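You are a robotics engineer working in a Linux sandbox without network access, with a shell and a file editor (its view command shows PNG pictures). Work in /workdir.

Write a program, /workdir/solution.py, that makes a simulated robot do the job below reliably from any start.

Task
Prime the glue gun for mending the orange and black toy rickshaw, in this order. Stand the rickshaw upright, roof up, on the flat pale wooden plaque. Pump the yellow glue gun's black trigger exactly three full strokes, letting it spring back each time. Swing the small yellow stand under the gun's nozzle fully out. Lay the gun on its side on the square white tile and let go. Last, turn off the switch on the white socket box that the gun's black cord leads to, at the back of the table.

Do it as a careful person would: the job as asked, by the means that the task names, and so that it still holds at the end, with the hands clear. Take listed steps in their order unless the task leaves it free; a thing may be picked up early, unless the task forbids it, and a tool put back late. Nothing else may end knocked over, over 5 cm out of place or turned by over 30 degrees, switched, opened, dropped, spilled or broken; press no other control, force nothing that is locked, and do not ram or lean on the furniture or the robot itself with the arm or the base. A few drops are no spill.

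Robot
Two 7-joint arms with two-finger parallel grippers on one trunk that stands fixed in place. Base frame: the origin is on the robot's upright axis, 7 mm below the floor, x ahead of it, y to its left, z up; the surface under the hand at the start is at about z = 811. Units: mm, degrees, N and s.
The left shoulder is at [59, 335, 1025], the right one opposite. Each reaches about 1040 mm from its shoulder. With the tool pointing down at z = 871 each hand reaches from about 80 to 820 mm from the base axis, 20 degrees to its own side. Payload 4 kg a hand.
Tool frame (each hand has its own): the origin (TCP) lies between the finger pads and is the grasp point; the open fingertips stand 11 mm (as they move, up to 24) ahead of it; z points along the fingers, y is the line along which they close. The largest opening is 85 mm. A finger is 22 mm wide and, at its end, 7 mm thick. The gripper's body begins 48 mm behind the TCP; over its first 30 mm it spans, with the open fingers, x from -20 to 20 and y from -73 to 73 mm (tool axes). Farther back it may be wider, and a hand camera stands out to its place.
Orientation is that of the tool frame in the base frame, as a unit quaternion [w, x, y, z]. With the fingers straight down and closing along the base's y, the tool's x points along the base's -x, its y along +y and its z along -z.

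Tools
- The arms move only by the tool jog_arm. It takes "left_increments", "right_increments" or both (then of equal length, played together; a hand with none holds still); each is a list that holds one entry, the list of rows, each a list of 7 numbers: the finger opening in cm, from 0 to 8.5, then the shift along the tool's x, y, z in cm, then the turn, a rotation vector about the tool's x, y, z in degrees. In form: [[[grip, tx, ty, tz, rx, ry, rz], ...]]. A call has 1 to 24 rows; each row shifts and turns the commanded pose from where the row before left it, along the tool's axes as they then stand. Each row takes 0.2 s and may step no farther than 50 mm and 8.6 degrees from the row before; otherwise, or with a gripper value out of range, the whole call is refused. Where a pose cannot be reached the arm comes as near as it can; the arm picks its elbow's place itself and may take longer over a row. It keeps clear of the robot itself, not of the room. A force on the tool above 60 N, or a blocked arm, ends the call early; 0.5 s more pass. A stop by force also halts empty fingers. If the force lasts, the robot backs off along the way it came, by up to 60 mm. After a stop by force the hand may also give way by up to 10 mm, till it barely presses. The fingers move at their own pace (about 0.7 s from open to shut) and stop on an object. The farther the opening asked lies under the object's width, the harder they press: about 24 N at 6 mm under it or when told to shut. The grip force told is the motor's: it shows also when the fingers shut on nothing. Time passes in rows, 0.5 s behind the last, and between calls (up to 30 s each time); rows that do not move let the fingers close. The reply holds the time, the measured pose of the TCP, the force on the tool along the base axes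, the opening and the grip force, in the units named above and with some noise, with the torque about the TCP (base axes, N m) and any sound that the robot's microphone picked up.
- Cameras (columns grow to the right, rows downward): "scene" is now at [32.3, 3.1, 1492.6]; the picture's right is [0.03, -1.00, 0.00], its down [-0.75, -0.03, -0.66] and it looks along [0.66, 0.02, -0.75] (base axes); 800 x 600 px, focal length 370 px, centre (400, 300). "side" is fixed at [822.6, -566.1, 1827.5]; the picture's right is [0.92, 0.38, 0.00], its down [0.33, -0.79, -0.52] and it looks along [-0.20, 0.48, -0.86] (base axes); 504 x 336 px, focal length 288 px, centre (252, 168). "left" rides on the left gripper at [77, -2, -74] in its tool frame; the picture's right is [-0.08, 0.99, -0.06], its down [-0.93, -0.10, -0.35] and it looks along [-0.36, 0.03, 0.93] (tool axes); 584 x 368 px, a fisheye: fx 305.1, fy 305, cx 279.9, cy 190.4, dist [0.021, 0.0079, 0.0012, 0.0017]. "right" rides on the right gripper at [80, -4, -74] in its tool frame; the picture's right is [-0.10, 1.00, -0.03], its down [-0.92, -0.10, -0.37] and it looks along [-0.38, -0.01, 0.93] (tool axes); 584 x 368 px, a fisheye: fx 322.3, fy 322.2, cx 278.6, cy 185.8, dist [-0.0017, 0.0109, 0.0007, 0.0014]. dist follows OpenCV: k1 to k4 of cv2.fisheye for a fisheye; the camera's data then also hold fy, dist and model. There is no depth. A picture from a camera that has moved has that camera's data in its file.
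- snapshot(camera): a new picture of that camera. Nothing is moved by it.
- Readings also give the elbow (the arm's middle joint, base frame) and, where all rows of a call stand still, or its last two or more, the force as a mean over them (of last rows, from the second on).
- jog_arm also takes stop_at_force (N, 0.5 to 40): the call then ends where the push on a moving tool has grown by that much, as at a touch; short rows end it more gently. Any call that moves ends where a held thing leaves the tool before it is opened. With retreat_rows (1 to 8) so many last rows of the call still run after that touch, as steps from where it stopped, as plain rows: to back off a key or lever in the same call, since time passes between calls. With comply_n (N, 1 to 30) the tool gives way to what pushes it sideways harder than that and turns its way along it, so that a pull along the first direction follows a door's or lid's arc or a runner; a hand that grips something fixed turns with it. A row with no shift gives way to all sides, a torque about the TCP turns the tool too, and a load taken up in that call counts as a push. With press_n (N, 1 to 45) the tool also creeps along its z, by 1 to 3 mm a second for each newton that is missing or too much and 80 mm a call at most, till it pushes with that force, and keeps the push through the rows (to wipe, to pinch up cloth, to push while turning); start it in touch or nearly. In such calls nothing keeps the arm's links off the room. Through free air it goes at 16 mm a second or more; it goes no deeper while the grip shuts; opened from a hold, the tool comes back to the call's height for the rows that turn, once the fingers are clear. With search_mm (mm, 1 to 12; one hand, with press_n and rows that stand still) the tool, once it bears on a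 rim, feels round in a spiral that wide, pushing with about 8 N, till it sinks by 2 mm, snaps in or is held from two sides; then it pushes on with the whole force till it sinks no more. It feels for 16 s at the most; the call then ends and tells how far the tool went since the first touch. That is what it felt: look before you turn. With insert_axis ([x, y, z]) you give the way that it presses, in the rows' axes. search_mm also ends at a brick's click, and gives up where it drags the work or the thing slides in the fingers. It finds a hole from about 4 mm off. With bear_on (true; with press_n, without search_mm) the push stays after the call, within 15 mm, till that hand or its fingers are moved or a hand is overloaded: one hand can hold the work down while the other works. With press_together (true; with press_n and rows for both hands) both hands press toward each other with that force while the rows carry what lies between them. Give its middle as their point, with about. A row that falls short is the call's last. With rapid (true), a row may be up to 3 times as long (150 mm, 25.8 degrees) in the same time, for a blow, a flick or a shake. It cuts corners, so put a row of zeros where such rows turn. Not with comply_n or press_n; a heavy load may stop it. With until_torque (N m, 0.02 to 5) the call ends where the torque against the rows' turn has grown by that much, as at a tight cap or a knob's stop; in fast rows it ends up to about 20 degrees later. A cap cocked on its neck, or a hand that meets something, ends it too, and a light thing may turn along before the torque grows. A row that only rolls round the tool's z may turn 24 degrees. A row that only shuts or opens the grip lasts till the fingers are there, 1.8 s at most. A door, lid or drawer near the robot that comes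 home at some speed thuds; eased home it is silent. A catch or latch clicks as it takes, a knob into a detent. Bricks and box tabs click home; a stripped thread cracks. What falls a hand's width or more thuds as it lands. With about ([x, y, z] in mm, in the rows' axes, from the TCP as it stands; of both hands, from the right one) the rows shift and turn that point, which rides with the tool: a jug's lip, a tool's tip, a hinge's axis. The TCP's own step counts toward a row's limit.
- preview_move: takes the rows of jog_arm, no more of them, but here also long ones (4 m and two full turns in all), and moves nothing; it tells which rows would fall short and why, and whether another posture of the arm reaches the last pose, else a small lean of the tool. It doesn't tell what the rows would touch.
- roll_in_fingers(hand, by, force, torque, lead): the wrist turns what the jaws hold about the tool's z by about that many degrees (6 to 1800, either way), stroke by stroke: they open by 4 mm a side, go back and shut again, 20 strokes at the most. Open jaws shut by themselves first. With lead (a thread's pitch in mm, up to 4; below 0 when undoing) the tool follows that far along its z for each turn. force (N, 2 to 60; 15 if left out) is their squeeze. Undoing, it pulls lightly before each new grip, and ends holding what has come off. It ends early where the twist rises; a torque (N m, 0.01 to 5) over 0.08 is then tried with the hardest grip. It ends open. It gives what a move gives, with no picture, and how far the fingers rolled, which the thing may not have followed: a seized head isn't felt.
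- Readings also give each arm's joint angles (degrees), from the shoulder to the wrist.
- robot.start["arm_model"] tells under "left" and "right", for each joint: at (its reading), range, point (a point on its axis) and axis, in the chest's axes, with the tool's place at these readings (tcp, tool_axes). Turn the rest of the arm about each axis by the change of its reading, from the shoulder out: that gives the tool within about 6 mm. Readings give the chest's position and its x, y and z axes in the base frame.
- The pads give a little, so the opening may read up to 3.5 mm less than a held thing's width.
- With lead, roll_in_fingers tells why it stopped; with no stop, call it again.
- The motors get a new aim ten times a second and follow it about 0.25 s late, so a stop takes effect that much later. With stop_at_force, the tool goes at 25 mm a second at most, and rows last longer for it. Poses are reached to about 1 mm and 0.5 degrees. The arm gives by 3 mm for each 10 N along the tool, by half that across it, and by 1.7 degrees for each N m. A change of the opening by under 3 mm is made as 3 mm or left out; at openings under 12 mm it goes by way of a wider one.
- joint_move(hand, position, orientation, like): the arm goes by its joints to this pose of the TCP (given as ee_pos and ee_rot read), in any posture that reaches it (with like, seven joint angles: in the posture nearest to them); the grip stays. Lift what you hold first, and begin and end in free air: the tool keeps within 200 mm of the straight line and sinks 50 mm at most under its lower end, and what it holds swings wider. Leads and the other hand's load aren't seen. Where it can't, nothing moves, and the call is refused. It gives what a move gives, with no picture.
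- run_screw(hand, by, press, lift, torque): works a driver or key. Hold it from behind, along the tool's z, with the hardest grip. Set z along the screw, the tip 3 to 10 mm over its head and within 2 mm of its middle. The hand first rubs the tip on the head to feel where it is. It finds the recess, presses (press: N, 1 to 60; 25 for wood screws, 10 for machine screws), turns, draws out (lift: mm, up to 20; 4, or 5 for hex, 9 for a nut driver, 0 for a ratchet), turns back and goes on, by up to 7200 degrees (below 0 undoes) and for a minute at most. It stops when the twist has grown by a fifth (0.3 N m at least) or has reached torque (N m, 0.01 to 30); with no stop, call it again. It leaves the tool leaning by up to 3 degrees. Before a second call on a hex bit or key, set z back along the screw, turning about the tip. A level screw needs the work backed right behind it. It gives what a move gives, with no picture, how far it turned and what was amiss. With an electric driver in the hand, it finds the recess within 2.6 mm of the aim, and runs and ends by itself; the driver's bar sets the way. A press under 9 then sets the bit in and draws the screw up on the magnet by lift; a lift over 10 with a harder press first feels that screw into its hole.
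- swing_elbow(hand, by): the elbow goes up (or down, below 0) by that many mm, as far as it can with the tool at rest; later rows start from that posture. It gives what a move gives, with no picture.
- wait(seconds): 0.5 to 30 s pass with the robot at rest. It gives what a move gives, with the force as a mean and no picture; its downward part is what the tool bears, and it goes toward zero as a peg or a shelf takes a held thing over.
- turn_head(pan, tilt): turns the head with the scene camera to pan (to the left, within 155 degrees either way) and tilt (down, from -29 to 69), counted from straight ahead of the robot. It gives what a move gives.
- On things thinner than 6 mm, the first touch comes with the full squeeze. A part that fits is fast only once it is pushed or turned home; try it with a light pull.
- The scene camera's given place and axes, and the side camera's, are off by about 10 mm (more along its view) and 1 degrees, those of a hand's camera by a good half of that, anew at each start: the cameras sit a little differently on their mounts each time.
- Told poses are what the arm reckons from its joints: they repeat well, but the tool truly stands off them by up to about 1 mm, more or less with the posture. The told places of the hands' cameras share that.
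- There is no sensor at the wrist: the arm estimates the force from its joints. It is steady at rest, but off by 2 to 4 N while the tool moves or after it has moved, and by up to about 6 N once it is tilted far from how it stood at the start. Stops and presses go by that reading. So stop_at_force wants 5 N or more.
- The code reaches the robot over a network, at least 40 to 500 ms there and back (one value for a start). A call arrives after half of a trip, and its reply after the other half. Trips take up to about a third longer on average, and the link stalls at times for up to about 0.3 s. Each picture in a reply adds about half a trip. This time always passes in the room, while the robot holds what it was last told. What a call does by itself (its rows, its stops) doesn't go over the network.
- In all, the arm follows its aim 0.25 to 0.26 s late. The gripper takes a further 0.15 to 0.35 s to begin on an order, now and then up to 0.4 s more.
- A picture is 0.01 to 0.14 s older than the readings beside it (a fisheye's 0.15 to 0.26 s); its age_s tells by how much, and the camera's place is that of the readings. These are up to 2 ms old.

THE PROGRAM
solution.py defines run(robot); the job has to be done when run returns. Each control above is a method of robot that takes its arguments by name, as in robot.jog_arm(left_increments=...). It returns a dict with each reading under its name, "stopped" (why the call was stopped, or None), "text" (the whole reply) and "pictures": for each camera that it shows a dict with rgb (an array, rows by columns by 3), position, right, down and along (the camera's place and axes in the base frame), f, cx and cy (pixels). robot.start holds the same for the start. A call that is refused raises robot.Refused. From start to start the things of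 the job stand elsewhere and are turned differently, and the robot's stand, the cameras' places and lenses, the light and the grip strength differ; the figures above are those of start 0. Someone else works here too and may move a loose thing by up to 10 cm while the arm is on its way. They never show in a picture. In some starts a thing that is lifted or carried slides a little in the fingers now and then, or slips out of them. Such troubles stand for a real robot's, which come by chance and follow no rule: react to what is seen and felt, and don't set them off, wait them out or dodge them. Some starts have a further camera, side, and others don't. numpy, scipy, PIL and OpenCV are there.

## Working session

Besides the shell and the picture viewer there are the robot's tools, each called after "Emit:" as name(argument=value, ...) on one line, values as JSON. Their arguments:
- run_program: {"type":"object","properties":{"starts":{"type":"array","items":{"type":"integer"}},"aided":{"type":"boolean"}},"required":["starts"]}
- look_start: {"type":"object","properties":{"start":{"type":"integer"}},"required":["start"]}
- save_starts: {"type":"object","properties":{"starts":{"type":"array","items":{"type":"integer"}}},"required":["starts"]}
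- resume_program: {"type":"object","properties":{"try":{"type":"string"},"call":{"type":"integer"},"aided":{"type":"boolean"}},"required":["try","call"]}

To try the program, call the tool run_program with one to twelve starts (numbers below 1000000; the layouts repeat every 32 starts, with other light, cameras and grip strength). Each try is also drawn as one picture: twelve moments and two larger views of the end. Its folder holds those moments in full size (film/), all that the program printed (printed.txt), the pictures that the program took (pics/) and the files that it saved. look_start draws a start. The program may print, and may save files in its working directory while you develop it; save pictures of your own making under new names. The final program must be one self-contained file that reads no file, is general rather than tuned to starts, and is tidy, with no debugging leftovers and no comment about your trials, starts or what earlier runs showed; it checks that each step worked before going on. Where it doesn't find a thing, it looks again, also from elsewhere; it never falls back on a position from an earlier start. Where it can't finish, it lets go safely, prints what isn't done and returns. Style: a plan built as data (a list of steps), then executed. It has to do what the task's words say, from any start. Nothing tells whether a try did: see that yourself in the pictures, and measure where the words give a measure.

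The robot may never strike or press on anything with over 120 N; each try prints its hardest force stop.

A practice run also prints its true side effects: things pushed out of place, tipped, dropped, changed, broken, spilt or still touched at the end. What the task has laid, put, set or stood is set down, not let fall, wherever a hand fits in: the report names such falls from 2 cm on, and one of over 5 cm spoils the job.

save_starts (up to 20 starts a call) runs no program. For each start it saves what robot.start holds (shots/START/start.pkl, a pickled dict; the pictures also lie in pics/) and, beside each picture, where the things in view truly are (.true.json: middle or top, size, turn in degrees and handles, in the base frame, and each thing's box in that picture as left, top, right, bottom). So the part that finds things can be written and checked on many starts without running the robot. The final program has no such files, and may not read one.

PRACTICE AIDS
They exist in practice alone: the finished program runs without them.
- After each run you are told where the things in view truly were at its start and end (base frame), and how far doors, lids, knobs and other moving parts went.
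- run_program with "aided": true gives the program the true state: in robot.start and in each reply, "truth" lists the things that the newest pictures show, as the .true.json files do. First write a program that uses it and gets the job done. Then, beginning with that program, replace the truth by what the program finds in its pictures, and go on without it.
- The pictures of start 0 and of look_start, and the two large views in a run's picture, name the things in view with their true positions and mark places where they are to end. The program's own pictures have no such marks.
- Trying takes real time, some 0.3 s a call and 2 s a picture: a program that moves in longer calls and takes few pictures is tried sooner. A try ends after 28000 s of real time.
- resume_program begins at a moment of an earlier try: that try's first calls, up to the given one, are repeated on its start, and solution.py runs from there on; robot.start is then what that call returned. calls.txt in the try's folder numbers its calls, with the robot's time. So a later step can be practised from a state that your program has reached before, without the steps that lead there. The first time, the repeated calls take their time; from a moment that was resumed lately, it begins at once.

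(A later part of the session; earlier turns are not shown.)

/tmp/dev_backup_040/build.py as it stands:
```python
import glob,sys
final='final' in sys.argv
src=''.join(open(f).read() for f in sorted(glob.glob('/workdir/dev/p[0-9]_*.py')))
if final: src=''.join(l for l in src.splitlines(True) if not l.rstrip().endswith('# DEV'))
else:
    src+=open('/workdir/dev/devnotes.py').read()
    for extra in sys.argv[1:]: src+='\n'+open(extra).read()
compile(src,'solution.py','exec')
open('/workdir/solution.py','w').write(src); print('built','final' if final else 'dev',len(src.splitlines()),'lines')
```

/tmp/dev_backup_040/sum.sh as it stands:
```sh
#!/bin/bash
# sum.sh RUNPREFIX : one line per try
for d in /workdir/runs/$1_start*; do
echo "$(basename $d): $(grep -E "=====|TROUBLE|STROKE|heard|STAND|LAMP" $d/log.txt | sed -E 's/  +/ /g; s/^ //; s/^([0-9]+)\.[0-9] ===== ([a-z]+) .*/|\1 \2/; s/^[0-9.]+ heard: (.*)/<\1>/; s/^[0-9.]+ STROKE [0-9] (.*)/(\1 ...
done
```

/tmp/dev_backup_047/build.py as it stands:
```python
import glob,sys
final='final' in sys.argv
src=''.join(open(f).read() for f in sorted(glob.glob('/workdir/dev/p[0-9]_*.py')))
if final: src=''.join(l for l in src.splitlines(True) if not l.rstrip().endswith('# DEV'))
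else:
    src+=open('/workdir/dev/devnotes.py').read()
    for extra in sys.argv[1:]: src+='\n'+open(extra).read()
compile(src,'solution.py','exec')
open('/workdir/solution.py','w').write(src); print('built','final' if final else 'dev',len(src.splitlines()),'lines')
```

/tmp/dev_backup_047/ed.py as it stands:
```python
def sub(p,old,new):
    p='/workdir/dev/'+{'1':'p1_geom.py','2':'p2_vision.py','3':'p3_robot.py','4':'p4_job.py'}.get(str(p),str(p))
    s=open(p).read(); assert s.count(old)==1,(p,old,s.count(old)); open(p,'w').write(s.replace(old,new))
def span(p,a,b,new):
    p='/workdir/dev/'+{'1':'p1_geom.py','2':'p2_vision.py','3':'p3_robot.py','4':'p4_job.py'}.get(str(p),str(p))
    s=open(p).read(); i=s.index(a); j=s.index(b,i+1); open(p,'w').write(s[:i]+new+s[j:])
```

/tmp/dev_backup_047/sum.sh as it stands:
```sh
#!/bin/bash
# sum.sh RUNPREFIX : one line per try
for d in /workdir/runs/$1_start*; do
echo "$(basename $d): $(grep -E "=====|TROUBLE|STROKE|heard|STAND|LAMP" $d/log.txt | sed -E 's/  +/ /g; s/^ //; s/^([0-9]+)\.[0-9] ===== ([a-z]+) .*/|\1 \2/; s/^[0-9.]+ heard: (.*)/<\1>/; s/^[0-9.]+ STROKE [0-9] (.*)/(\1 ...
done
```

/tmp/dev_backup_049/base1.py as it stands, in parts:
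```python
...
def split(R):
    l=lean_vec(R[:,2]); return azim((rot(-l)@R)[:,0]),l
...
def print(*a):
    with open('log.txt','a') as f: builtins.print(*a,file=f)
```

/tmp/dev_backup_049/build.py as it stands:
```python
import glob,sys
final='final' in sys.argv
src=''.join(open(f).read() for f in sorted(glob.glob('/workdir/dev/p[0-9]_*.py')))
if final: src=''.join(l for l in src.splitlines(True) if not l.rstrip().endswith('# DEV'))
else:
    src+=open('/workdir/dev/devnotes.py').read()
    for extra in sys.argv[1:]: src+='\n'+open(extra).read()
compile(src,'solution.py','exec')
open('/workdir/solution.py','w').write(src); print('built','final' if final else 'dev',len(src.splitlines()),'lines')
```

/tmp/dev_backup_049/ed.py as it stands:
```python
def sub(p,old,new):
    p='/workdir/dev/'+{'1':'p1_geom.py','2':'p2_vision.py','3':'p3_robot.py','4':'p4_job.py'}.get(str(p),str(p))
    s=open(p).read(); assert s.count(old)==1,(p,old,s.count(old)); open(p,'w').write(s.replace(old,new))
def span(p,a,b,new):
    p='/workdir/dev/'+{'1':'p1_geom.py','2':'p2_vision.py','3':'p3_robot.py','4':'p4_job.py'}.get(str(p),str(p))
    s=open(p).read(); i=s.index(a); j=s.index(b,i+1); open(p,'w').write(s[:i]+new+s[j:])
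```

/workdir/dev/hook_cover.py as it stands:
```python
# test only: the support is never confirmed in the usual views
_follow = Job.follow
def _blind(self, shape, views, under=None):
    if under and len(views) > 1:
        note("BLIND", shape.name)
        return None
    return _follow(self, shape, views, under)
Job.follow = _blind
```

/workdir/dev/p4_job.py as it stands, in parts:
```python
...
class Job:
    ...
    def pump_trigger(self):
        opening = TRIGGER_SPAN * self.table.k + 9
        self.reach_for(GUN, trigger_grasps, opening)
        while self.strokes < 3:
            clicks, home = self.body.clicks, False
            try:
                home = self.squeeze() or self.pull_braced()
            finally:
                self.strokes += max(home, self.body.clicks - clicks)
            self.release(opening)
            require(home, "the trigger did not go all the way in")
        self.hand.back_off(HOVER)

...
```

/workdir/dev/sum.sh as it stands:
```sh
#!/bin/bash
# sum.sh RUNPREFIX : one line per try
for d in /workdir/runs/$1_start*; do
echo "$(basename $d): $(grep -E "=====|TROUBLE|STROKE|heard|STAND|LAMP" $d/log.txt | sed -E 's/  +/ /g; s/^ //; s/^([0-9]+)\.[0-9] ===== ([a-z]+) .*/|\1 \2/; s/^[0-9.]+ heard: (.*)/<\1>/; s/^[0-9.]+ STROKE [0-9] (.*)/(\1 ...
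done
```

```bash
cd /workdir/dev; python3 - <<'E'
from ed import *
sub(4,"""                self.strokes += max(home, self.body.clicks - clicks)
""","""                if home or self.body.clicks > clicks:
                    self.strokes += 1
""")
E
cd /workdir; python3 dev/build.py dev/hook_cover.py
```

```text
built dev 1570 lines
```

Emit:
run_program(starts=[2101,2154], aided=true)

```text
start 2101: the program ran to its end; ended at 383 s after 206 calls; force stops 0; side effects: none; picture: runs/054_start2101/film.png
truly, at the start (base frame, mm): toy rickshaw middle [453.0, 453.0, 834.0], turned 78.0 degrees; wooden plaque middle [346.0, 594.0, 808.0], turned -155.0 degrees; glue gun trigger middle [573.0, 168.0, 824.0], slid to -0.0 (shut 0.0, open 15.0); glue gun stand middle [655.0, 174.0, 833.0], turned to 0.0 degrees (shut 0.0, open 80.0); glue gun middle [587.0, 187.0, 825.0], turned 13.0 degrees; ceramic tile middle [258.0, -48.0, 806.0], turned 148.0 degrees; socket switch middle [934.0, -263.0, 855.0], turned to 10.0 degrees (shut -10.0, open 10.0); toy truck middle [561.0, -75.0, 828.0], turned -72.0 degrees; rear axle middle [550.0, -39.0, 815.0], turned to 0.0 degrees (shut 0.0, open 360.0); front axle middle [572.0, -107.0, 815.0], turned to 0.0 degrees (shut 0.0, open 360.0); glue gun cord middle [587.0, -116.0, 809.0]; clay pot middle [602.0, -216.0, 838.0], turned -84.0 degrees; yellow paint jar middle [646.0, 235.0, 822.0], turned -144.0 degrees; red paint jar middle [651.0, 268.0, 822.0], turned -112.0 degrees; toy wheel middle [638.0, 379.0, 805.0], turned -84.0 degrees; blue paint jar middle [679.0, 244.0, 822.0], turned -154.0 degrees
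truly, at the end (base frame, mm): toy rickshaw middle [346.0, 593.0, 846.0], turned 25.0 degrees; wooden plaque middle [346.0, 594.0, 808.0], turned -155.0 degrees; glue gun trigger middle [265.0, -35.0, 823.0], slid to -0.0 (shut 0.0, open 15.0); glue gun stand middle [239.0, -101.0, 823.0], turned to 80.0 degrees (shut 0.0, open 80.0); glue gun middle [277.0, -55.0, 822.0], turned -98.0 degrees; ceramic tile middle [257.0, -47.0, 806.0], turned 147.0 degrees; socket switch middle [933.0, -263.0, 855.0], turned to -10.0 degrees (shut -10.0, open 10.0); toy wheel middle [324.0, 556.0, 824.0], turned 4.0 degrees
truly, parts that move: glue gun trigger slides from 0 (shut) to 15 (open) mm: -0 at the start, -0 to 14.7 on the way, -0 at the end; glue gun stand turns from 0 (shut) to 80 (open) degrees: 0 at the start, 0 to 80 on the way, 80 at the end; socket switch turns from -10 (shut) to 10 (open) degrees: 10 at the start, -10 to 10 on the way, -10 at the end; rear axle turns from 0 (shut) to 360 (open) degrees: 0 at the start, 0 to 0 on the way, 0 at the end; front axle turns from 0 (shut) to 360 (open) degrees: 0 at the start, 0 to 0 on the way, 0 at the end; spray bottle trigger turns from 0 (shut) to 20 (open) degrees: -0 at the start, -0 to -0 on the way, -0 at the end
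stand the rickshaw on the plaque: the plaque was not seen within the hand's reach
lay the glue gun on the tile: the tile was not seen within the hand's reach
All steps done.

start 2154: the program ran to its end; ended at 431 s after 225 calls; force stops 0; side effects: none; picture: runs/054_start2154/film.png
truly, at the start (base frame, mm): toy rickshaw middle [959.0, 329.0, 838.0], turned -81.0 degrees; wooden plaque middle [829.0, 427.0, 813.0], turned 5.0 degrees; glue gun trigger middle [859.0, 10.0, 828.0], slid to -0.0 (shut 0.0, open 15.0); glue gun stand middle [922.0, -43.0, 838.0], turned to 0.0 degrees (shut 0.0, open 80.0); glue gun middle [882.0, 14.0, 829.0], turned -31.0 degrees; ceramic tile middle [551.0, 159.0, 810.0], turned 109.0 degrees; socket switch middle [817.0, -551.0, 859.0], turned to 10.0 degrees (shut -10.0, open 10.0); clay pot middle [611.0, -285.0, 842.0], turned -128.0 degrees; front axle middle [666.0, -186.0, 819.0], turned to 0.0 degrees (shut 0.0, open 360.0); glue gun cord middle [661.0, -190.0, 813.0]; toy truck middle [681.0, -155.0, 832.0], turned -116.0 degrees; rear axle middle [697.0, -122.0, 819.0], turned to 0.0 degrees (shut 0.0, open 360.0)
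truly, at the end (base frame, mm): toy rickshaw middle [832.0, 427.0, 850.0], turned 4.0 degrees; wooden plaque middle [830.0, 427.0, 813.0], turned 5.0 degrees; glue gun trigger middle [560.0, 164.0, 828.0], slid to -0.0 (shut 0.0, open 15.0); glue gun stand middle [492.0, 145.0, 828.0], turned to 80.0 degrees (shut 0.0, open 80.0); glue gun middle [552.0, 142.0, 827.0], turned -150.0 degrees; ceramic tile middle [553.0, 163.0, 810.0], turned 109.0 degrees; socket switch middle [816.0, -551.0, 859.0], turned to -10.0 degrees (shut -10.0, open 10.0); gift card middle [491.0, -658.0, 871.0], its own corners [[496.0, -581.0, 869.0], [421.0, -691.0, 869.0], [487.0, -736.0, 869.0], [561.0, -626.0, 869.0]], 100% lying open
truly, parts that move: glue gun trigger slides from 0 (shut) to 15 (open) mm: -0 at the start, -0 to 14.7 on the way, -0 at the end; glue gun stand turns from 0 (shut) to 80 (open) degrees: 0 at the start, 0 to 80 on the way, 80 at the end; socket switch turns from -10 (shut) to 10 (open) degrees: 10 at the start, -10 to 10 on the way, -10 at the end; front axle turns from 0 (shut) to 360 (open) degrees: 0 at the start, 0 to 0 on the way, 0 at the end; rear axle turns from 0 (shut) to 360 (open) degrees: 0 at the start, 0 to 0 on the way, 0 at the end; spray bottle trigger turns from 0 (shut) to 20 (open) degrees: -0 at the start, -0 to -0 on the way, -0 at the end
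stand the rickshaw on the plaque: the plaque was not seen within the hand's reach
lay the glue gun on the tile: the tile was not seen within the hand's reach
All steps done.
```

```bash
cd /workdir; bash dev/sum.sh 054; grep -E "BLIND|FOLLOW (plaque|tile)|  ->" runs/054_*/log.txt | cut -c14-135; python3 dev/build.py final
```

```text
054_start2101: |0 find |72 stand 116.0 TROUBLE the plaque was not seen within the hand's reach |116 stand |150 draw |177 pump <click> (0.75 59.3) <click> (0.75 63.7) <click> (0.75 59.3) |221 swing 56.0 <click> 132.0 |258 lay 300.9 TROUBLE the tile was not seen within the hand's reach |304 lay |352 turn <click> L 0.58 0.8 
054_start2154: |0 find |69 stand 149.0 TROUBLE the plaque was not seen within the hand's reach |149 stand |188 draw |215 pump <click> (-0.16 87.2) <click> (-0.16 87.7) <click> (-0.16 88.9) |258 swing 56.0 <click> 135.0 |299 lay 340.6 TROUBLE the tile was not seen within the hand's reach |340 lay |391 turn <click> L 0.56 0.75 
t2101/log.txt:  95.8 BLIND plaque
t2101/log.txt: 139.4 BLIND plaque
t2101/log.txt: 147.7 BLIND plaque
t2101/log.txt: 150.2 FOLLOW plaque 1.0 [346.  593.8 809. ] yaw 24.8 tilt 0.0 ERR [ 0.  -0.2  1. ] -0.2
t2101/log.txt: 270.9 BLIND tile
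t2101/log.txt: 325.6 BLIND tile
t2101/log.txt: 348.9 BLIND tile
t2101/log.txt: 352.8 FOLLOW tile 1.0 [256.6 -47.1 805.5] yaw 57.7 tilt 0.0 ERR [-0.4 -0.1 -0.5] 0.7
t2154/log.txt: 121.1 BLIND plaque
t2154/log.txt: 175.2 BLIND plaque
t2154/log.txt: 184.2 BLIND plaque
t2154/log.txt: 188.2 FOLLOW plaque 0.99 [830.5 426.8 811.8] yaw 5.3 tilt 0.0 ERR [ 0.5 -0.2 -1.2] 0.3
t2154/log.txt: 314.2 BLIND tile
t2154/log.txt: 364.8 BLIND tile
t2154/log.txt: 389.4 BLIND tile
t2154/log.txt: 391.9 FOLLOW tile 1.0 [552.4 162.9 808.3] yaw 19.6 tilt 0.0 ERR [-0.6 -0.1 -1.7] 0.6
built final 1502 lines
```

Emit:
run_program(starts=[3226,3210,3203,3205,3206,3207,3209,3211,3212,3214,3215,3221])

```text
start 3226: the program ran to its end; ended at 432 s after 204 calls; force stops 0; side effects: none; picture: runs/055_start3226/film.png
truly, at the start (base frame, mm): toy rickshaw middle [552.0, 383.0, 831.0], turned 23.0 degrees; wooden plaque middle [342.0, 520.0, 805.0], turned -130.0 degrees; glue gun trigger middle [602.0, -7.0, 821.0], slid to -0.0 (shut 0.0, open 15.0); glue gun stand middle [686.0, -14.0, 831.0], turned to 0.0 degrees (shut 0.0, open 80.0); glue gun middle [620.0, 10.0, 822.0], turned 4.0 degrees; ceramic tile middle [281.0, -51.0, 803.0], turned -84.0 degrees; socket switch middle [891.0, -499.0, 853.0], turned to 10.0 degrees (shut -10.0, open 10.0); rear axle middle [544.0, -210.0, 812.0], turned to 0.0 degrees (shut 0.0, open 360.0); toy truck middle [549.0, -247.0, 826.0], turned -82.0 degrees; toy wheel middle [529.0, 346.0, 808.0], turned 15.0 degrees; front axle middle [554.0, -281.0, 812.0], turned to 0.0 degrees (shut 0.0, open 360.0); glue gun cord middle [543.0, -282.0, 806.0]; clay pot middle [566.0, -396.0, 835.0], turned -94.0 degrees; toy wheel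 middle [703.0, 194.0, 802.0], turned -94.0 degrees; clay saucer middle [707.0, -38.0, 806.0], turned -94.0 degrees; red paint jar middle [697.0, 80.0, 819.0], turned -122.0 degrees
truly, at the end (base frame, mm): toy rickshaw middle [341.0, 520.0, 844.0], turned 50.0 degrees; wooden plaque middle [342.0, 520.0, 805.0], turned -130.0 degrees; glue gun trigger middle [287.0, -41.0, 821.0], slid to -0.0 (shut 0.0, open 15.0); glue gun stand middle [252.0, -103.0, 821.0], turned to 80.0 degrees (shut 0.0, open 80.0); glue gun middle [297.0, -63.0, 820.0], turned -105.0 degrees; ceramic tile middle [277.0, -52.0, 803.0], turned -84.0 degrees; socket switch middle [889.0, -499.0, 853.0], turned to -10.0 degrees (shut -10.0, open 10.0); toy wheel middle [337.0, 476.0, 821.0], turned 37.0 degrees; clay pot middle [566.0, -396.0, 835.0], turned -94.0 degrees; glue gun cord middle [495.0, -238.0, 807.0]; front axle middle [554.0, -281.0, 812.0], turned to 0.0 degrees (shut 0.0, open 360.0)
truly, parts that move: glue gun trigger slides from 0 (shut) to 15 (open) mm: -0 at the start, -0 to 14.9 on the way, -0 at the end; glue gun stand turns from 0 (shut) to 80 (open) degrees: 0 at the start, 0 to 80 on the way, 80 at the end; socket switch turns from -10 (shut) to 10 (open) degrees: 10 at the start, -10 to 10 on the way, -10 at the end; rear axle turns from 0 (shut) to 360 (open) degrees: 0 at the start, 0 to 0 on the way, 0 at the end; front axle turns from 0 (shut) to 360 (open) degrees: 0 at the start, 0 to 0 on the way, 0 at the end; spray bottle trigger turns from 0 (shut) to 20 (open) degrees: -0 at the start, -0 to -0 on the way, -0 at the end
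All steps done.

start 3210: the program ran to its end; ended at 375 s after 197 calls; force stops 0; side effects: none; picture: runs/055_start3210/film.png
truly, at the start (base frame, mm): toy rickshaw middle [959.0, 329.0, 838.0], turned -81.0 degrees; wooden plaque middle [829.0, 427.0, 813.0], turned 5.0 degrees; glue gun trigger middle [859.0, 10.0, 828.0], slid to -0.0 (shut 0.0, open 15.0); glue gun stand middle [922.0, -43.0, 838.0], turned to 0.0 degrees (shut 0.0, open 80.0); glue gun middle [882.0, 14.0, 829.0], turned -31.0 degrees; ceramic tile middle [551.0, 159.0, 810.0], turned 109.0 degrees; socket switch middle [817.0, -551.0, 859.0], turned to 10.0 degrees (shut -10.0, open 10.0); clay pot middle [611.0, -285.0, 842.0], turned -128.0 degrees; front axle middle [666.0, -186.0, 819.0], turned to 0.0 degrees (shut 0.0, open 360.0); glue gun cord middle [661.0, -190.0, 813.0]; toy truck middle [681.0, -155.0, 832.0], turned -116.0 degrees; rear axle middle [697.0, -122.0, 819.0], turned to 0.0 degrees (shut 0.0, open 360.0)
truly, at the end (base frame, mm): toy rickshaw middle [836.0, 430.0, 850.0], turned 1.0 degrees; wooden plaque middle [829.0, 427.0, 813.0], turned 5.0 degrees; glue gun trigger middle [559.0, 161.0, 831.0], slid to -0.0 (shut 0.0, open 15.0); glue gun stand middle [490.0, 144.0, 829.0], turned to 80.0 degrees (shut 0.0, open 80.0); glue gun middle [550.0, 140.0, 831.0], turned -151.0 degrees; ceramic tile middle [553.0, 162.0, 810.0], turned 109.0 degrees; socket switch middle [816.0, -551.0, 859.0], turned to -10.0 degrees (shut -10.0, open 10.0); gift card middle [491.0, -658.0, 871.0], its own corners [[496.0, -581.0, 869.0], [421.0, -691.0, 869.0], [487.0, -736.0, 869.0], [561.0, -626.0, 869.0]], 100% lying open
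truly, parts that move: glue gun trigger slides from 0 (shut) to 15 (open) mm: -0 at the start, -0 to 14.7 on the way, -0 at the end; glue gun stand turns from 0 (shut) to 80 (open) degrees: 0 at the start, 0 to 80 on the way, 80 at the end; socket switch turns from -10 (shut) to 10 (open) degrees: 10 at the start, -10 to 10 on the way, -10 at the end; front axle turns from 0 (shut) to 360 (open) degrees: 0 at the start, 0 to 0 on the way, 0 at the end; rear axle turns from 0 (shut) to 360 (open) degrees: 0 at the start, 0 to 0 on the way, 0 at the end; spray bottle trigger turns from 0 (shut) to 20 (open) degrees: -0 at the start, -0 to -0 on the way, -0 at the end
All steps done.

start 3203: the program ran to its end; ended at 274 s after 150 calls; force stops 0; side effects: none; picture: runs/055_start3203/film.png
truly, at the start (base frame, mm): toy rickshaw middle [498.0, 342.0, 818.0], turned -108.0 degrees; wooden plaque middle [334.0, 516.0, 792.0], turned -6.0 degrees; glue gun trigger middle [598.0, 0.0, 808.0], slid to -0.0 (shut 0.0, open 15.0); glue gun stand middle [680.0, -8.0, 817.0], turned to 0.0 degrees (shut 0.0, open 80.0); glue gun middle [615.0, 16.0, 809.0], turned 3.0 degrees; ceramic tile middle [269.0, -93.0, 790.0], turned -84.0 degrees; socket switch middle [878.0, -488.0, 839.0], turned to 10.0 degrees (shut -10.0, open 10.0); rear axle middle [538.0, -200.0, 799.0], turned to 0.0 degrees (shut 0.0, open 360.0); toy truck middle [544.0, -237.0, 812.0], turned -82.0 degrees; front axle middle [548.0, -271.0, 799.0], turned to 0.0 degrees (shut 0.0, open 360.0); glue gun cord middle [561.0, -282.0, 793.0]; clay pot middle [559.0, -383.0, 822.0], turned -94.0 degrees; clay saucer middle [701.0, -32.0, 793.0], turned -94.0 degrees; yellow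 paint jar middle [682.0, 53.0, 806.0], turned -154.0 degrees; red paint jar middle [692.0, 85.0, 806.0], turned -122.0 degrees; toy wheel middle [699.0, 196.0, 789.0], turned -94.0 degrees
truly, at the end (base frame, mm): toy rickshaw middle [330.0, 516.0, 830.0], turned 173.0 degrees; wooden plaque middle [334.0, 516.0, 792.0], turned -6.0 degrees; glue gun trigger middle [280.0, -82.0, 808.0], slid to -0.0 (shut 0.0, open 15.0); glue gun stand middle [241.0, -141.0, 808.0], turned to 80.0 degrees (shut 0.0, open 80.0); glue gun middle [288.0, -105.0, 807.0], turned -109.0 degrees; ceramic tile middle [267.0, -93.0, 790.0], turned -84.0 degrees; socket switch middle [877.0, -488.0, 839.0], turned to -10.0 degrees (shut -10.0, open 10.0); clay pot middle [559.0, -383.0, 822.0], turned -94.0 degrees; glue gun cord middle [491.0, -276.0, 794.0]; sponge middle [519.0, 652.0, 803.0]
truly, parts that move: glue gun trigger slides from 0 (shut) to 15 (open) mm: -0 at the start, -0 to 14.7 on the way, -0 at the end; glue gun stand turns from 0 (shut) to 80 (open) degrees: 0 at the start, 0 to 80 on the way, 80 at the end; socket switch turns from -10 (shut) to 10 (open) degrees: 10 at the start, -10 to 10 on the way, -10 at the end; rear axle turns from 0 (shut) to 360 (open) degrees: 0 at the start, 0 to 0 on the way, 0 at the end; front axle turns from 0 (shut) to 360 (open) degrees: 0 at the start, 0 to 0 on the way, 0 at the end; spray bottle trigger turns from 0 (shut) to 20 (open) degrees: -0 at the start, -0 to -0 on the way, -0 at the end
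All steps done.

start 3205: the program ran to its end; ended at 449 s after 212 calls; force stops 0; side effects: none; picture: runs/055_start3205/film.png
truly, at the start (base frame, mm): toy rickshaw middle [492.0, 347.0, 760.0], turned -47.0 degrees; wooden plaque middle [271.0, 408.0, 737.0], turned 0.0 degrees; glue gun trigger middle [622.0, 34.0, 751.0], slid to -0.0 (shut 0.0, open 14.0); glue gun stand middle [698.0, 36.0, 760.0], turned to 0.0 degrees (shut 0.0, open 80.0); glue gun middle [636.0, 51.0, 752.0], turned 11.0 degrees; ceramic tile middle [296.0, 118.0, 734.0], turned 166.0 degrees; socket switch middle [940.0, -377.0, 780.0], turned to 10.0 degrees (shut -10.0, open 10.0); toy wheel middle [453.0, 356.0, 739.0], turned -58.0 degrees; rear axle middle [593.0, -157.0, 743.0], turned to 0.0 degrees (shut 0.0, open 360.0); toy truck middle [602.0, -190.0, 755.0], turned -74.0 degrees; front axle middle [610.0, -220.0, 743.0], turned to 0.0 degrees (shut 0.0, open 360.0); glue gun cord middle [609.0, -228.0, 737.0]; clay saucer middle [720.0, 18.0, 737.0], turned -86.0 degrees; clay pot middle [635.0, -322.0, 764.0], turned -86.0 degrees; toy wheel middle [689.0, 227.0, 734.0], turned -86.0 degrees; toy wheel middle [700.0, 243.0, 734.0], turned -61.0 degrees
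truly, at the end (base frame, mm): toy rickshaw middle [272.0, 409.0, 772.0], turned -91.0 degrees; wooden plaque middle [272.0, 408.0, 737.0], turned 0.0 degrees; glue gun trigger middle [302.0, 121.0, 751.0], slid to -0.0 (shut 0.0, open 14.0); glue gun stand middle [276.0, 62.0, 751.0], turned to 80.0 degrees (shut 0.0, open 80.0); glue gun middle [312.0, 103.0, 750.0], turned -99.0 degrees; ceramic tile middle [295.0, 119.0, 734.0], turned 166.0 degrees; socket switch middle [939.0, -377.0, 780.0], turned to -10.0 degrees (shut -10.0, open 10.0)
truly, parts that move: glue gun trigger slides from 0 (shut) to 14 (open) mm: -0 at the start, -0 to 13.6 on the way, -0 at the end; glue gun stand turns from 0 (shut) to 80 (open) degrees: 0 at the start, 0 to 80 on the way, 80 at the end; socket switch turns from -10 (shut) to 10 (open) degrees: 10 at the start, -10 to 10 on the way, -10 at the end; rear axle turns from 0 (shut) to 360 (open) degrees: 0 at the start, 0 to 0 on the way, 0 at the end; front axle turns from 0 (shut) to 360 (open) degrees: 0 at the start, 0 to 0 on the way, 0 at the end; spray bottle trigger turns from 0 (shut) to 20 (open) degrees: -0 at the start, -0 to -0 on the way, -0 at the end
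All steps done.

start 3206: the program ran to its end; ended at 377 s after 167 calls; force stops 0; side effects: none; picture: runs/055_start3206/film.png
truly, at the start (base frame, mm): toy rickshaw middle [520.0, 412.0, 854.0], turned 114.0 degrees; wooden plaque middle [318.0, 564.0, 828.0], turned 139.0 degrees; glue gun trigger middle [605.0, 159.0, 844.0], slid to -0.0 (shut 0.0, open 15.0); glue gun stand middle [689.0, 162.0, 854.0], turned to 0.0 degrees (shut 0.0, open 80.0); glue gun middle [620.0, 177.0, 846.0], turned 11.0 degrees; ceramic tile middle [352.0, 252.0, 826.0], turned -40.0 degrees; socket switch middle [959.0, -294.0, 876.0], turned to 10.0 degrees (shut -10.0, open 10.0); toy truck middle [584.0, -89.0, 849.0], turned -74.0 degrees; rear axle middle [574.0, -52.0, 835.0], turned to 0.0 degrees (shut 0.0, open 360.0); front axle middle [594.0, -122.0, 835.0], turned to 0.0 degrees (shut 0.0, open 360.0); glue gun cord middle [597.0, -127.0, 829.0]; clay pot middle [621.0, -235.0, 859.0], turned -86.0 degrees; clay saucer middle [714.0, 142.0, 829.0], turned -86.0 degrees; toy wheel middle [679.0, 372.0, 825.0], turned -86.0 degrees; red paint jar middle [688.0, 259.0, 842.0], turned -114.0 degrees; toy wheel middle [690.0, 390.0, 825.0], turned -61.0 degrees
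truly, at the end (base frame, mm): toy rickshaw middle [319.0, 564.0, 867.0], turned 138.0 degrees; wooden plaque middle [318.0, 564.0, 828.0], turned 139.0 degrees; glue gun trigger middle [347.0, 266.0, 843.0], slid to -0.0 (shut 0.0, open 15.0); glue gun stand middle [320.0, 200.0, 844.0], turned to 80.0 degrees (shut 0.0, open 80.0); glue gun middle [360.0, 246.0, 842.0], turned -98.0 degrees; ceramic tile middle [337.0, 260.0, 826.0], turned -40.0 degrees; socket switch middle [957.0, -294.0, 876.0], turned to -10.0 degrees (shut -10.0, open 10.0)
truly, parts that move: glue gun trigger slides from 0 (shut) to 15 (open) mm: -0 at the start, -0 to 15 on the way, -0 at the end; glue gun stand turns from 0 (shut) to 80 (open) degrees: 0 at the start, 0 to 80 on the way, 80 at the end; socket switch turns from -10 (shut) to 10 (open) degrees: 10 at the start, -10 to 10 on the way, -10 at the end; rear axle turns from 0 (shut) to 360 (open) degrees: 0 at the start, 0 to 0 on the way, 0 at the end; front axle turns from 0 (shut) to 360 (open) degrees: 0 at the start, 0 to 0 on the way, 0 at the end; spray bottle trigger turns from 0 (shut) to 20 (open) degrees: -0 at the start, -0 to -0 on the way, -0 at the end
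All steps done.

start 3207: the program ran to its end; ended at 273 s after 151 calls; force stops 0; side effects: none; picture: runs/055_start3207/film.png
truly, at the start (base frame, mm): toy rickshaw middle [577.0, 361.0, 754.0], turned -70.0 degrees; wooden plaque middle [344.0, 249.0, 730.0], turned 32.0 degrees; glue gun trigger middle [598.0, -5.0, 744.0], slid to -0.0 (shut 0.0, open 13.0); glue gun stand middle [673.0, -12.0, 753.0], turned to 0.0 degrees (shut 0.0, open 80.0); glue gun middle [614.0, 10.0, 746.0], turned 3.0 degrees; ceramic tile middle [309.0, -8.0, 728.0], turned 79.0 degrees; socket switch middle [854.0, -449.0, 773.0], turned to 10.0 degrees (shut -10.0, open 10.0); toy truck middle [549.0, -221.0, 749.0], turned -82.0 degrees; rear axle middle [544.0, -187.0, 736.0], turned to 0.0 degrees (shut 0.0, open 360.0); front axle middle [554.0, -251.0, 736.0], turned to 0.0 degrees (shut 0.0, open 360.0); glue gun cord middle [541.0, -251.0, 731.0]; clay pot middle [564.0, -354.0, 758.0], turned -94.0 degrees; toy wheel middle [545.0, 383.0, 733.0], turned -76.0 degrees; toy wheel middle [690.0, 174.0, 728.0], turned -94.0 degrees; toy wheel middle [703.0, 189.0, 728.0], turned -69.0 degrees; red paint jar middle [684.0, 73.0, 743.0], turned -122.0 degrees
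truly, at the end (base frame, mm): toy rickshaw middle [344.0, 252.0, 765.0], turned -30.0 degrees; wooden plaque middle [344.0, 249.0, 730.0], turned 32.0 degrees; glue gun trigger middle [319.0, 2.0, 745.0], slid to -0.0 (shut 0.0, open 13.0); glue gun stand middle [283.0, -51.0, 745.0], turned to 80.0 degrees (shut 0.0, open 80.0); glue gun middle [326.0, -18.0, 744.0], turned -110.0 degrees; ceramic tile middle [308.0, -7.0, 728.0], turned 80.0 degrees; socket switch middle [853.0, -449.0, 773.0], turned to -10.0 degrees (shut -10.0, open 10.0); toy wheel middle [305.0, 248.0, 744.0], turned -50.0 degrees
truly, parts that move: glue gun trigger slides from 0 (shut) to 13 (open) mm: -0 at the start, -0 to 13.4 on the way, -0 at the end; glue gun stand turns from 0 (shut) to 80 (open) degrees: 0 at the start, 0 to 80 on the way, 80 at the end; socket switch turns from -10 (shut) to 10 (open) degrees: 10 at the start, -10 to 10 on the way, -10 at the end; rear axle turns from 0 (shut) to 360 (open) degrees: 0 at the start, 0 to 0 on the way, 0 at the end; front axle turns from 0 (shut) to 360 (open) degrees: 0 at the start, 0 to 0 on the way, 0 at the end; spray bottle trigger turns from 0 (shut) to 20 (open) degrees: -0 at the start, -0 to -0 on the way, -0 at the end
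All steps done.

start 3209: the program ran to its end; ended at 432 s after 204 calls; force stops 0; side effects: none; picture: runs/055_start3209/film.png
truly, at the start (base frame, mm): toy rickshaw middle [526.0, 336.0, 739.0], turned -34.0 degrees; wooden plaque middle [444.0, 536.0, 717.0], turned 123.0 degrees; glue gun trigger middle [618.0, 146.0, 730.0], slid to -0.0 (shut 0.0, open 13.0); glue gun stand middle [691.0, 152.0, 739.0], turned to 0.0 degrees (shut 0.0, open 80.0); glue gun middle [630.0, 163.0, 732.0], turned 13.0 degrees; ceramic tile middle [375.0, -81.0, 714.0], turned 55.0 degrees; socket switch middle [942.0, -240.0, 758.0], turned to 10.0 degrees (shut -10.0, open 10.0); toy wheel middle [487.0, 335.0, 719.0], turned -42.0 degrees; toy truck middle [607.0, -71.0, 734.0], turned -72.0 degrees; rear axle middle [597.0, -40.0, 722.0], turned to 0.0 degrees (shut 0.0, open 360.0); front axle middle [617.0, -100.0, 722.0], turned to 0.0 degrees (shut 0.0, open 360.0); glue gun cord middle [626.0, -107.0, 717.0]; clay pot middle [644.0, -198.0, 743.0], turned -84.0 degrees; toy wheel middle [676.0, 335.0, 714.0], turned -84.0 degrees; toy wheel middle [685.0, 352.0, 714.0], turned -59.0 degrees; toy wheel middle [697.0, 337.0, 714.0], turned -34.0 degrees
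truly, at the end (base frame, mm): toy rickshaw middle [444.0, 537.0, 750.0], turned -58.0 degrees; wooden plaque middle [444.0, 536.0, 717.0], turned 123.0 degrees; glue gun trigger middle [378.0, -74.0, 730.0], slid to -0.0 (shut 0.0, open 13.0); glue gun stand middle [344.0, -128.0, 730.0], turned to 80.0 degrees (shut 0.0, open 80.0); glue gun middle [386.0, -93.0, 729.0], turned -107.0 degrees; ceramic tile middle [375.0, -81.0, 714.0], turned 55.0 degrees; socket switch middle [941.0, -240.0, 758.0], turned to -10.0 degrees (shut -10.0, open 10.0); toy wheel middle [408.0, 551.0, 730.0], turned -74.0 degrees
truly, parts that move: glue gun trigger slides from 0 (shut) to 13 (open) mm: -0 at the start, -0 to 13.1 on the way, -0 at the end; glue gun stand turns from 0 (shut) to 80 (open) degrees: 0 at the start, 0 to 80 on the way, 80 at the end; socket switch turns from -10 (shut) to 10 (open) degrees: 10 at the start, -10 to 10 on the way, -10 at the end; rear axle turns from 0 (shut) to 360 (open) degrees: 0 at the start, 0 to 0 on the way, 0 at the end; front axle turns from 0 (shut) to 360 (open) degrees: 0 at the start, 0 to 0 on the way, 0 at the end; spray bottle trigger turns from 0 (shut) to 20 (open) degrees: -0 at the start, -0 to -0 on the way, -0 at the end
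All steps done.

start 3211: the program ran to its end; ended at 284 s after 149 calls; force stops 0; side effects: none; picture: runs/055_start3211/film.png
truly, at the start (base frame, mm): toy rickshaw middle [506.0, 430.0, 743.0], turned 89.0 degrees; wooden plaque middle [369.0, 543.0, 720.0], turned -87.0 degrees; glue gun trigger middle [605.0, 93.0, 734.0], slid to -0.0 (shut 0.0, open 13.0); glue gun stand middle [679.0, 96.0, 743.0], turned to 0.0 degrees (shut 0.0, open 80.0); glue gun middle [618.0, 109.0, 735.0], turned 12.0 degrees; ceramic tile middle [309.0, 71.0, 718.0], turned -170.0 degrees; socket switch middle [921.0, -305.0, 762.0], turned to 10.0 degrees (shut -10.0, open 10.0); toy truck middle [588.0, -126.0, 738.0], turned -73.0 degrees; rear axle middle [579.0, -94.0, 726.0], turned to 0.0 degrees (shut 0.0, open 360.0); front axle middle [597.0, -156.0, 726.0], turned to 0.0 degrees (shut 0.0, open 360.0); glue gun cord middle [615.0, -166.0, 720.0]; clay pot middle [622.0, -255.0, 747.0], turned -85.0 degrees; clay saucer middle [701.0, 78.0, 720.0], turned -85.0 degrees; toy wheel middle [679.0, 298.0, 717.0], turned -60.0 degrees; toy wheel middle [669.0, 282.0, 717.0], turned -85.0 degrees; toy wheel middle [691.0, 283.0, 717.0], turned -35.0 degrees
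truly, at the end (base frame, mm): toy rickshaw middle [370.0, 542.0, 754.0], turned 93.0 degrees; wooden plaque middle [369.0, 543.0, 720.0], turned -87.0 degrees; glue gun trigger middle [317.0, 80.0, 734.0], slid to -0.0 (shut 0.0, open 13.0); glue gun stand middle [295.0, 20.0, 734.0], turned to 80.0 degrees (shut 0.0, open 80.0); glue gun middle [329.0, 62.0, 733.0], turned -96.0 degrees; ceramic tile middle [308.0, 73.0, 718.0], turned -169.0 degrees; socket switch middle [919.0, -305.0, 762.0], turned to -10.0 degrees (shut -10.0, open 10.0); toy wheel middle [393.0, 511.0, 734.0], turned 79.0 degrees
truly, parts that move: glue gun trigger slides from 0 (shut) to 13 (open) mm: -0 at the start, -0 to 13.2 on the way, -0 at the end; glue gun stand turns from 0 (shut) to 80 (open) degrees: 0 at the start, 0 to 80 on the way, 80 at the end; socket switch turns from -10 (shut) to 10 (open) degrees: 10 at the start, -10 to 10 on the way, -10 at the end; rear axle turns from 0 (shut) to 360 (open) degrees: 0 at the start, 0 to 0 on the way, 0 at the end; front axle turns from 0 (shut) to 360 (open) degrees: 0 at the start, 0 to 0 on the way, 0 at the end; spray bottle trigger turns from 0 (shut) to 20 (open) degrees: -0 at the start, -0 to -0 on the way, -0 at the end
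All steps done.

start 3212: the program ran to its end; ended at 312 s after 153 calls; force stops 0; side effects: none; picture: runs/055_start3212/film.png
truly, at the start (base frame, mm): toy rickshaw middle [463.0, 517.0, 736.0], turned -99.0 degrees; wooden plaque middle [319.0, 190.0, 713.0], turned -117.0 degrees; glue gun trigger middle [570.0, 38.0, 727.0], slid to -0.0 (shut 0.0, open 13.0); glue gun stand middle [643.0, 35.0, 735.0], turned to 0.0 degrees (shut 0.0, open 80.0); glue gun middle [584.0, 53.0, 728.0], turned 7.0 degrees; ceramic tile middle [316.0, -13.0, 711.0], turned -147.0 degrees; socket switch middle [845.0, -374.0, 754.0], turned to 10.0 degrees (shut -10.0, open 10.0); clay pot middle [559.0, -301.0, 740.0], turned -90.0 degrees; toy truck middle [536.0, -173.0, 731.0], turned -78.0 degrees; front axle middle [543.0, -203.0, 719.0], turned to 0.0 degrees (shut 0.0, open 360.0); glue gun cord middle [526.0, -204.0, 714.0]; rear axle middle [530.0, -141.0, 719.0], turned to 0.0 degrees (shut 0.0, open 360.0); bead bowl middle [794.0, -182.0, 727.0], turned -90.0 degrees; glue gun plug middle [838.0, -302.0, 752.0], turned -90.0 degrees; toy wheel middle [647.0, 216.0, 710.0], turned -90.0 degrees; toy wheel middle [658.0, 231.0, 711.0], turned -65.0 degrees
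truly, at the end (base frame, mm): toy rickshaw middle [318.0, 190.0, 747.0], turned -118.0 degrees; wooden plaque middle [319.0, 189.0, 713.0], turned -117.0 degrees; glue gun trigger middle [324.0, -10.0, 729.0], slid to -0.0 (shut 0.0, open 13.0); glue gun stand middle [298.0, -66.0, 728.0], turned to 80.0 degrees (shut 0.0, open 80.0); glue gun middle [334.0, -28.0, 729.0], turned -100.0 degrees; ceramic tile middle [316.0, -12.0, 711.0], turned -146.0 degrees; socket switch middle [844.0, -374.0, 754.0], turned to -10.0 degrees (shut -10.0, open 10.0)
truly, parts that move: glue gun trigger slides from 0 (shut) to 13 (open) mm: -0 at the start, -0 to 12.9 on the way, -0 at the end; glue gun stand turns from 0 (shut) to 80 (open) degrees: 0 at the start, 0 to 80 on the way, 80 at the end; socket switch turns from -10 (shut) to 10 (open) degrees: 10 at the start, -10 to 10 on the way, -10 at the end; front axle turns from 0 (shut) to 360 (open) degrees: 0 at the start, 0 to 0 on the way, 0 at the end; rear axle turns from 0 (shut) to 360 (open) degrees: 0 at the start, 0 to 0 on the way, 0 at the end; steel box lid turns from 0 (shut) to 105 (open) degrees: -0 at the start, -0 to -0 on the way, -0 at the end; spray bottle trigger turns from 0 (shut) to 20 (open) degrees: -0 at the start, -0 to -0 on the way, -0 at the end
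All steps done.

start 3214: the program ran to its end; ended at 306 s after 162 calls; force stops 0; side effects: none; picture: runs/055_start3214/film.png
truly, at the start (base frame, mm): toy rickshaw middle [538.0, 421.0, 733.0], turned -123.0 degrees; wooden plaque middle [355.0, 335.0, 711.0], turned -11.0 degrees; glue gun trigger middle [618.0, 85.0, 725.0], slid to -0.0 (shut 0.0, open 13.0); glue gun stand middle [690.0, 85.0, 733.0], turned to 0.0 degrees (shut 0.0, open 80.0); glue gun middle [631.0, 101.0, 726.0], turned 9.0 degrees; ceramic tile middle [333.0, 76.0, 709.0], turned -121.0 degrees; socket switch middle [905.0, -319.0, 752.0], turned to 10.0 degrees (shut -10.0, open 10.0); toy truck middle [590.0, -127.0, 729.0], turned -77.0 degrees; rear axle middle [582.0, -95.0, 717.0], turned to 0.0 degrees (shut 0.0, open 360.0); front axle middle [597.0, -156.0, 717.0], turned to 0.0 degrees (shut 0.0, open 360.0); glue gun cord middle [598.0, -162.0, 712.0]; clay pot middle [616.0, -254.0, 737.0], turned -89.0 degrees; clay saucer middle [711.0, 66.0, 712.0], turned -89.0 degrees; yellow paint jar middle [687.0, 139.0, 723.0], turned -149.0 degrees; blue paint jar middle [716.0, 145.0, 723.0], turned -159.0 degrees; bead bowl middle [848.0, -128.0, 725.0], turned -89.0 degrees
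truly, at the end (base frame, mm): toy rickshaw middle [351.0, 337.0, 745.0], turned 169.0 degrees; wooden plaque middle [355.0, 335.0, 711.0], turned -11.0 degrees; glue gun trigger middle [337.0, 83.0, 727.0], slid to -0.0 (shut 0.0, open 13.0); glue gun stand middle [309.0, 28.0, 726.0], turned to 80.0 degrees (shut 0.0, open 80.0); glue gun middle [347.0, 64.0, 727.0], turned -103.0 degrees; ceramic tile middle [333.0, 79.0, 709.0], turned -121.0 degrees; socket switch middle [903.0, -319.0, 752.0], turned to -10.0 degrees (shut -10.0, open 10.0)
truly, parts that move: glue gun trigger slides from 0 (shut) to 13 (open) mm: -0 at the start, -0 to 12.9 on the way, -0 at the end; glue gun stand turns from 0 (shut) to 80 (open) degrees: 0 at the start, 0 to 80 on the way, 80 at the end; socket switch turns from -10 (shut) to 10 (open) degrees: 10 at the start, -10 to 10 on the way, -10 at the end; rear axle turns from 0 (shut) to 360 (open) degrees: 0 at the start, 0 to 0 on the way, 0 at the end; front axle turns from 0 (shut) to 360 (open) degrees: 0 at the start, 0 to 0 on the way, 0 at the end; spray bottle trigger turns from 0 (shut) to 20 (open) degrees: -0 at the start, -0 to -0 on the way, -0 at the end
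All steps done.

start 3215: the program ran to its end; ended at 280 s after 148 calls; force stops 0; side effects: none; picture: runs/055_start3215/film.png
truly, at the start (base frame, mm): toy rickshaw middle [542.0, 315.0, 754.0], turned -141.0 degrees; wooden plaque middle [357.0, 208.0, 731.0], turned -112.0 degrees; glue gun trigger middle [637.0, 42.0, 745.0], slid to -0.0 (shut 0.0, open 14.0); glue gun stand middle [713.0, 42.0, 754.0], turned to 0.0 degrees (shut 0.0, open 80.0); glue gun middle [651.0, 58.0, 746.0], turned 9.0 degrees; ceramic tile middle [415.0, -175.0, 728.0], turned -172.0 degrees; socket switch middle [939.0, -378.0, 774.0], turned to 10.0 degrees (shut -10.0, open 10.0); toy wheel middle [711.0, 232.0, 728.0], turned -88.0 degrees; toy truck middle [609.0, -180.0, 749.0], turned -76.0 degrees; red paint jar middle [715.0, 129.0, 743.0], turned -116.0 degrees; rear axle middle [601.0, -147.0, 737.0], turned to 0.0 degrees (shut 0.0, open 360.0); toy wheel middle [722.0, 248.0, 728.0], turned -63.0 degrees; yellow paint jar middle [709.0, 99.0, 743.0], turned -148.0 degrees; toy wheel middle [733.0, 232.0, 728.0], turned -38.0 degrees; front axle middle [617.0, -210.0, 737.0], turned to 0.0 degrees (shut 0.0, open 360.0); glue gun cord middle [615.0, -217.0, 731.0]
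truly, at the end (base frame, mm): toy rickshaw middle [355.0, 205.0, 766.0], turned -112.0 degrees; wooden plaque middle [357.0, 208.0, 731.0], turned -112.0 degrees; glue gun trigger middle [420.0, -169.0, 745.0], slid to -0.0 (shut 0.0, open 14.0); glue gun stand middle [383.0, -222.0, 745.0], turned to 80.0 degrees (shut 0.0, open 80.0); glue gun middle [427.0, -189.0, 744.0], turned -111.0 degrees; ceramic tile middle [415.0, -175.0, 728.0], turned -172.0 degrees; socket switch middle [938.0, -378.0, 774.0], turned to -10.0 degrees (shut -10.0, open 10.0)
truly, parts that move: glue gun trigger slides from 0 (shut) to 14 (open) mm: -0 at the start, -0 to 13.5 on the way, -0 at the end; glue gun stand turns from 0 (shut) to 80 (open) degrees: 0 at the start, 0 to 80 on the way, 80 at the end; socket switch turns from -10 (shut) to 10 (open) degrees: 10 at the start, -10 to 10 on the way, -10 at the end; rear axle turns from 0 (shut) to 360 (open) degrees: 0 at the start, 0 to 0 on the way, 0 at the end; front axle turns from 0 (shut) to 360 (open) degrees: 0 at the start, 0 to 0 on the way, 0 at the end; spray bottle trigger turns from 0 (shut) to 20 (open) degrees: -0 at the start, -0 to -0 on the way, -0 at the end
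All steps done.

start 3221: the program ran to its end; ended at 432 s after 198 calls; force stops 0; side effects: none; picture: runs/055_start3221/film.png
truly, at the start (base frame, mm): toy rickshaw middle [453.0, 453.0, 834.0], turned 78.0 degrees; wooden plaque middle [346.0, 594.0, 808.0], turned -155.0 degrees; glue gun trigger middle [573.0, 168.0, 824.0], slid to -0.0 (shut 0.0, open 15.0); glue gun stand middle [655.0, 174.0, 833.0], turned to 0.0 degrees (shut 0.0, open 80.0); glue gun middle [587.0, 187.0, 825.0], turned 13.0 degrees; ceramic tile middle [258.0, -48.0, 806.0], turned 148.0 degrees; socket switch middle [934.0, -263.0, 855.0], turned to 10.0 degrees (shut -10.0, open 10.0); rear axle middle [550.0, -39.0, 815.0], turned to 0.0 degrees (shut 0.0, open 360.0); toy truck middle [561.0, -75.0, 828.0], turned -72.0 degrees; front axle middle [572.0, -107.0, 815.0], turned to 0.0 degrees (shut 0.0, open 360.0); glue gun cord middle [587.0, -116.0, 809.0]; toy wheel middle [638.0, 379.0, 805.0], turned -84.0 degrees; red paint jar middle [651.0, 268.0, 822.0], turned -112.0 degrees; yellow paint jar middle [646.0, 235.0, 822.0], turned -144.0 degrees; toy wheel middle [648.0, 397.0, 805.0], turned -59.0 degrees; clay pot middle [602.0, -216.0, 838.0], turned -84.0 degrees
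truly, at the end (base frame, mm): toy rickshaw middle [349.0, 594.0, 846.0], turned 24.0 degrees; wooden plaque middle [346.0, 594.0, 808.0], turned -155.0 degrees; glue gun trigger middle [262.0, -39.0, 823.0], slid to -0.0 (shut 0.0, open 15.0); glue gun stand middle [229.0, -101.0, 824.0], turned to 80.0 degrees (shut 0.0, open 80.0); glue gun middle [272.0, -61.0, 822.0], turned -104.0 degrees; ceramic tile middle [258.0, -49.0, 806.0], turned 147.0 degrees; socket switch middle [933.0, -263.0, 855.0], turned to -10.0 degrees (shut -10.0, open 10.0)
truly, parts that move: glue gun trigger slides from 0 (shut) to 15 (open) mm: -0 at the start, -0 to 14.7 on the way, -0 at the end; glue gun stand turns from 0 (shut) to 80 (open) degrees: 0 at the start, 0 to 80 on the way, 80 at the end; socket switch turns from -10 (shut) to 10 (open) degrees: 10 at the start, -10 to 10 on the way, -10 at the end; rear axle turns from 0 (shut) to 360 (open) degrees: 0 at the start, 0 to 0 on the way, 0 at the end; front axle turns from 0 (shut) to 360 (open) degrees: 0 at the start, 0 to 0 on the way, 0 at the end; spray bottle trigger turns from 0 (shut) to 20 (open) degrees: -0 at the start, -0 to -0 on the way, -0 at the end
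All steps done.
```

```bash
cd /workdir; cp solution.py /tmp/solution_055.py; rm -rf /tmp/dev_backup_055; mkdir /tmp/dev_backup_055; cp dev/*.py /tmp/dev_backup_055/
for d in runs/055_start*; do echo "$(basename $d) releases: $(grep -c wait $d/calls.txt) at $(grep wait $d/calls.txt | awk '{printf "%s ",$2}') same file: $(cmp -s $d/solution.py solution.py && echo yes)"; done
python3 - <<'E'
import cv2,numpy as np,glob
ims=[]
for d in sorted(glob.glob('/workdir/runs/055_start*')):
    f=sorted(glob.glob(d+'/film/*'))
    im=cv2.imread(d+'/film.png')[600:1000,53:587]
    im=cv2.resize(im[60:340,70:490],(420,280)); cv2.putText(im,d[-4:],(4,18),0,0.6,(0,0,255),2); ims.append(im)
print([x.split('/')[-1] for x in f])
cv2.imwrite('/tmp/ends.png',np.vstack([np.hstack(ims[i:i+3]) for i in range(0,12,3)]))
E
```

```text
055_start3203 releases: 3 at 138.9 148.8 158.6  same file: yes
055_start3205 releases: 3 at 222.4 267.9 310.9  same file: yes
055_start3206 releases: 3 at 183.9 227.4 243.7  same file: yes
055_start3207 releases: 3 at 141.7 151.0 161.1  same file: yes
055_start3209 releases: 3 at 208.8 250.7 287.2  same file: yes
055_start3210 releases: 3 at 232.2 242.2 256.5  same file: yes
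055_start3211 releases: 3 at 148.8 158.9 168.9  same file: yes
055_start3212 releases: 3 at 160.5 171.3 181.7  same file: yes
055_start3214 releases: 3 at 176.7 186.8 196.4  same file: yes
055_start3215 releases: 3 at 148.6 158.5 168.9  same file: yes
055_start3221 releases: 3 at 209.5 251.7 293.8  same file: yes
055_start3226 releases: 3 at 200.6 242.6 283.1  same file: yes
['00_0s.png', '01_18s.png', '02_44s.png', '03_79s.png', '04_101s.png', '05_121s.png', '06_142s.png', '07_180s.png', '08_225s.png', '09_300s.png', '10_372s.png', '11_432s.png']
```

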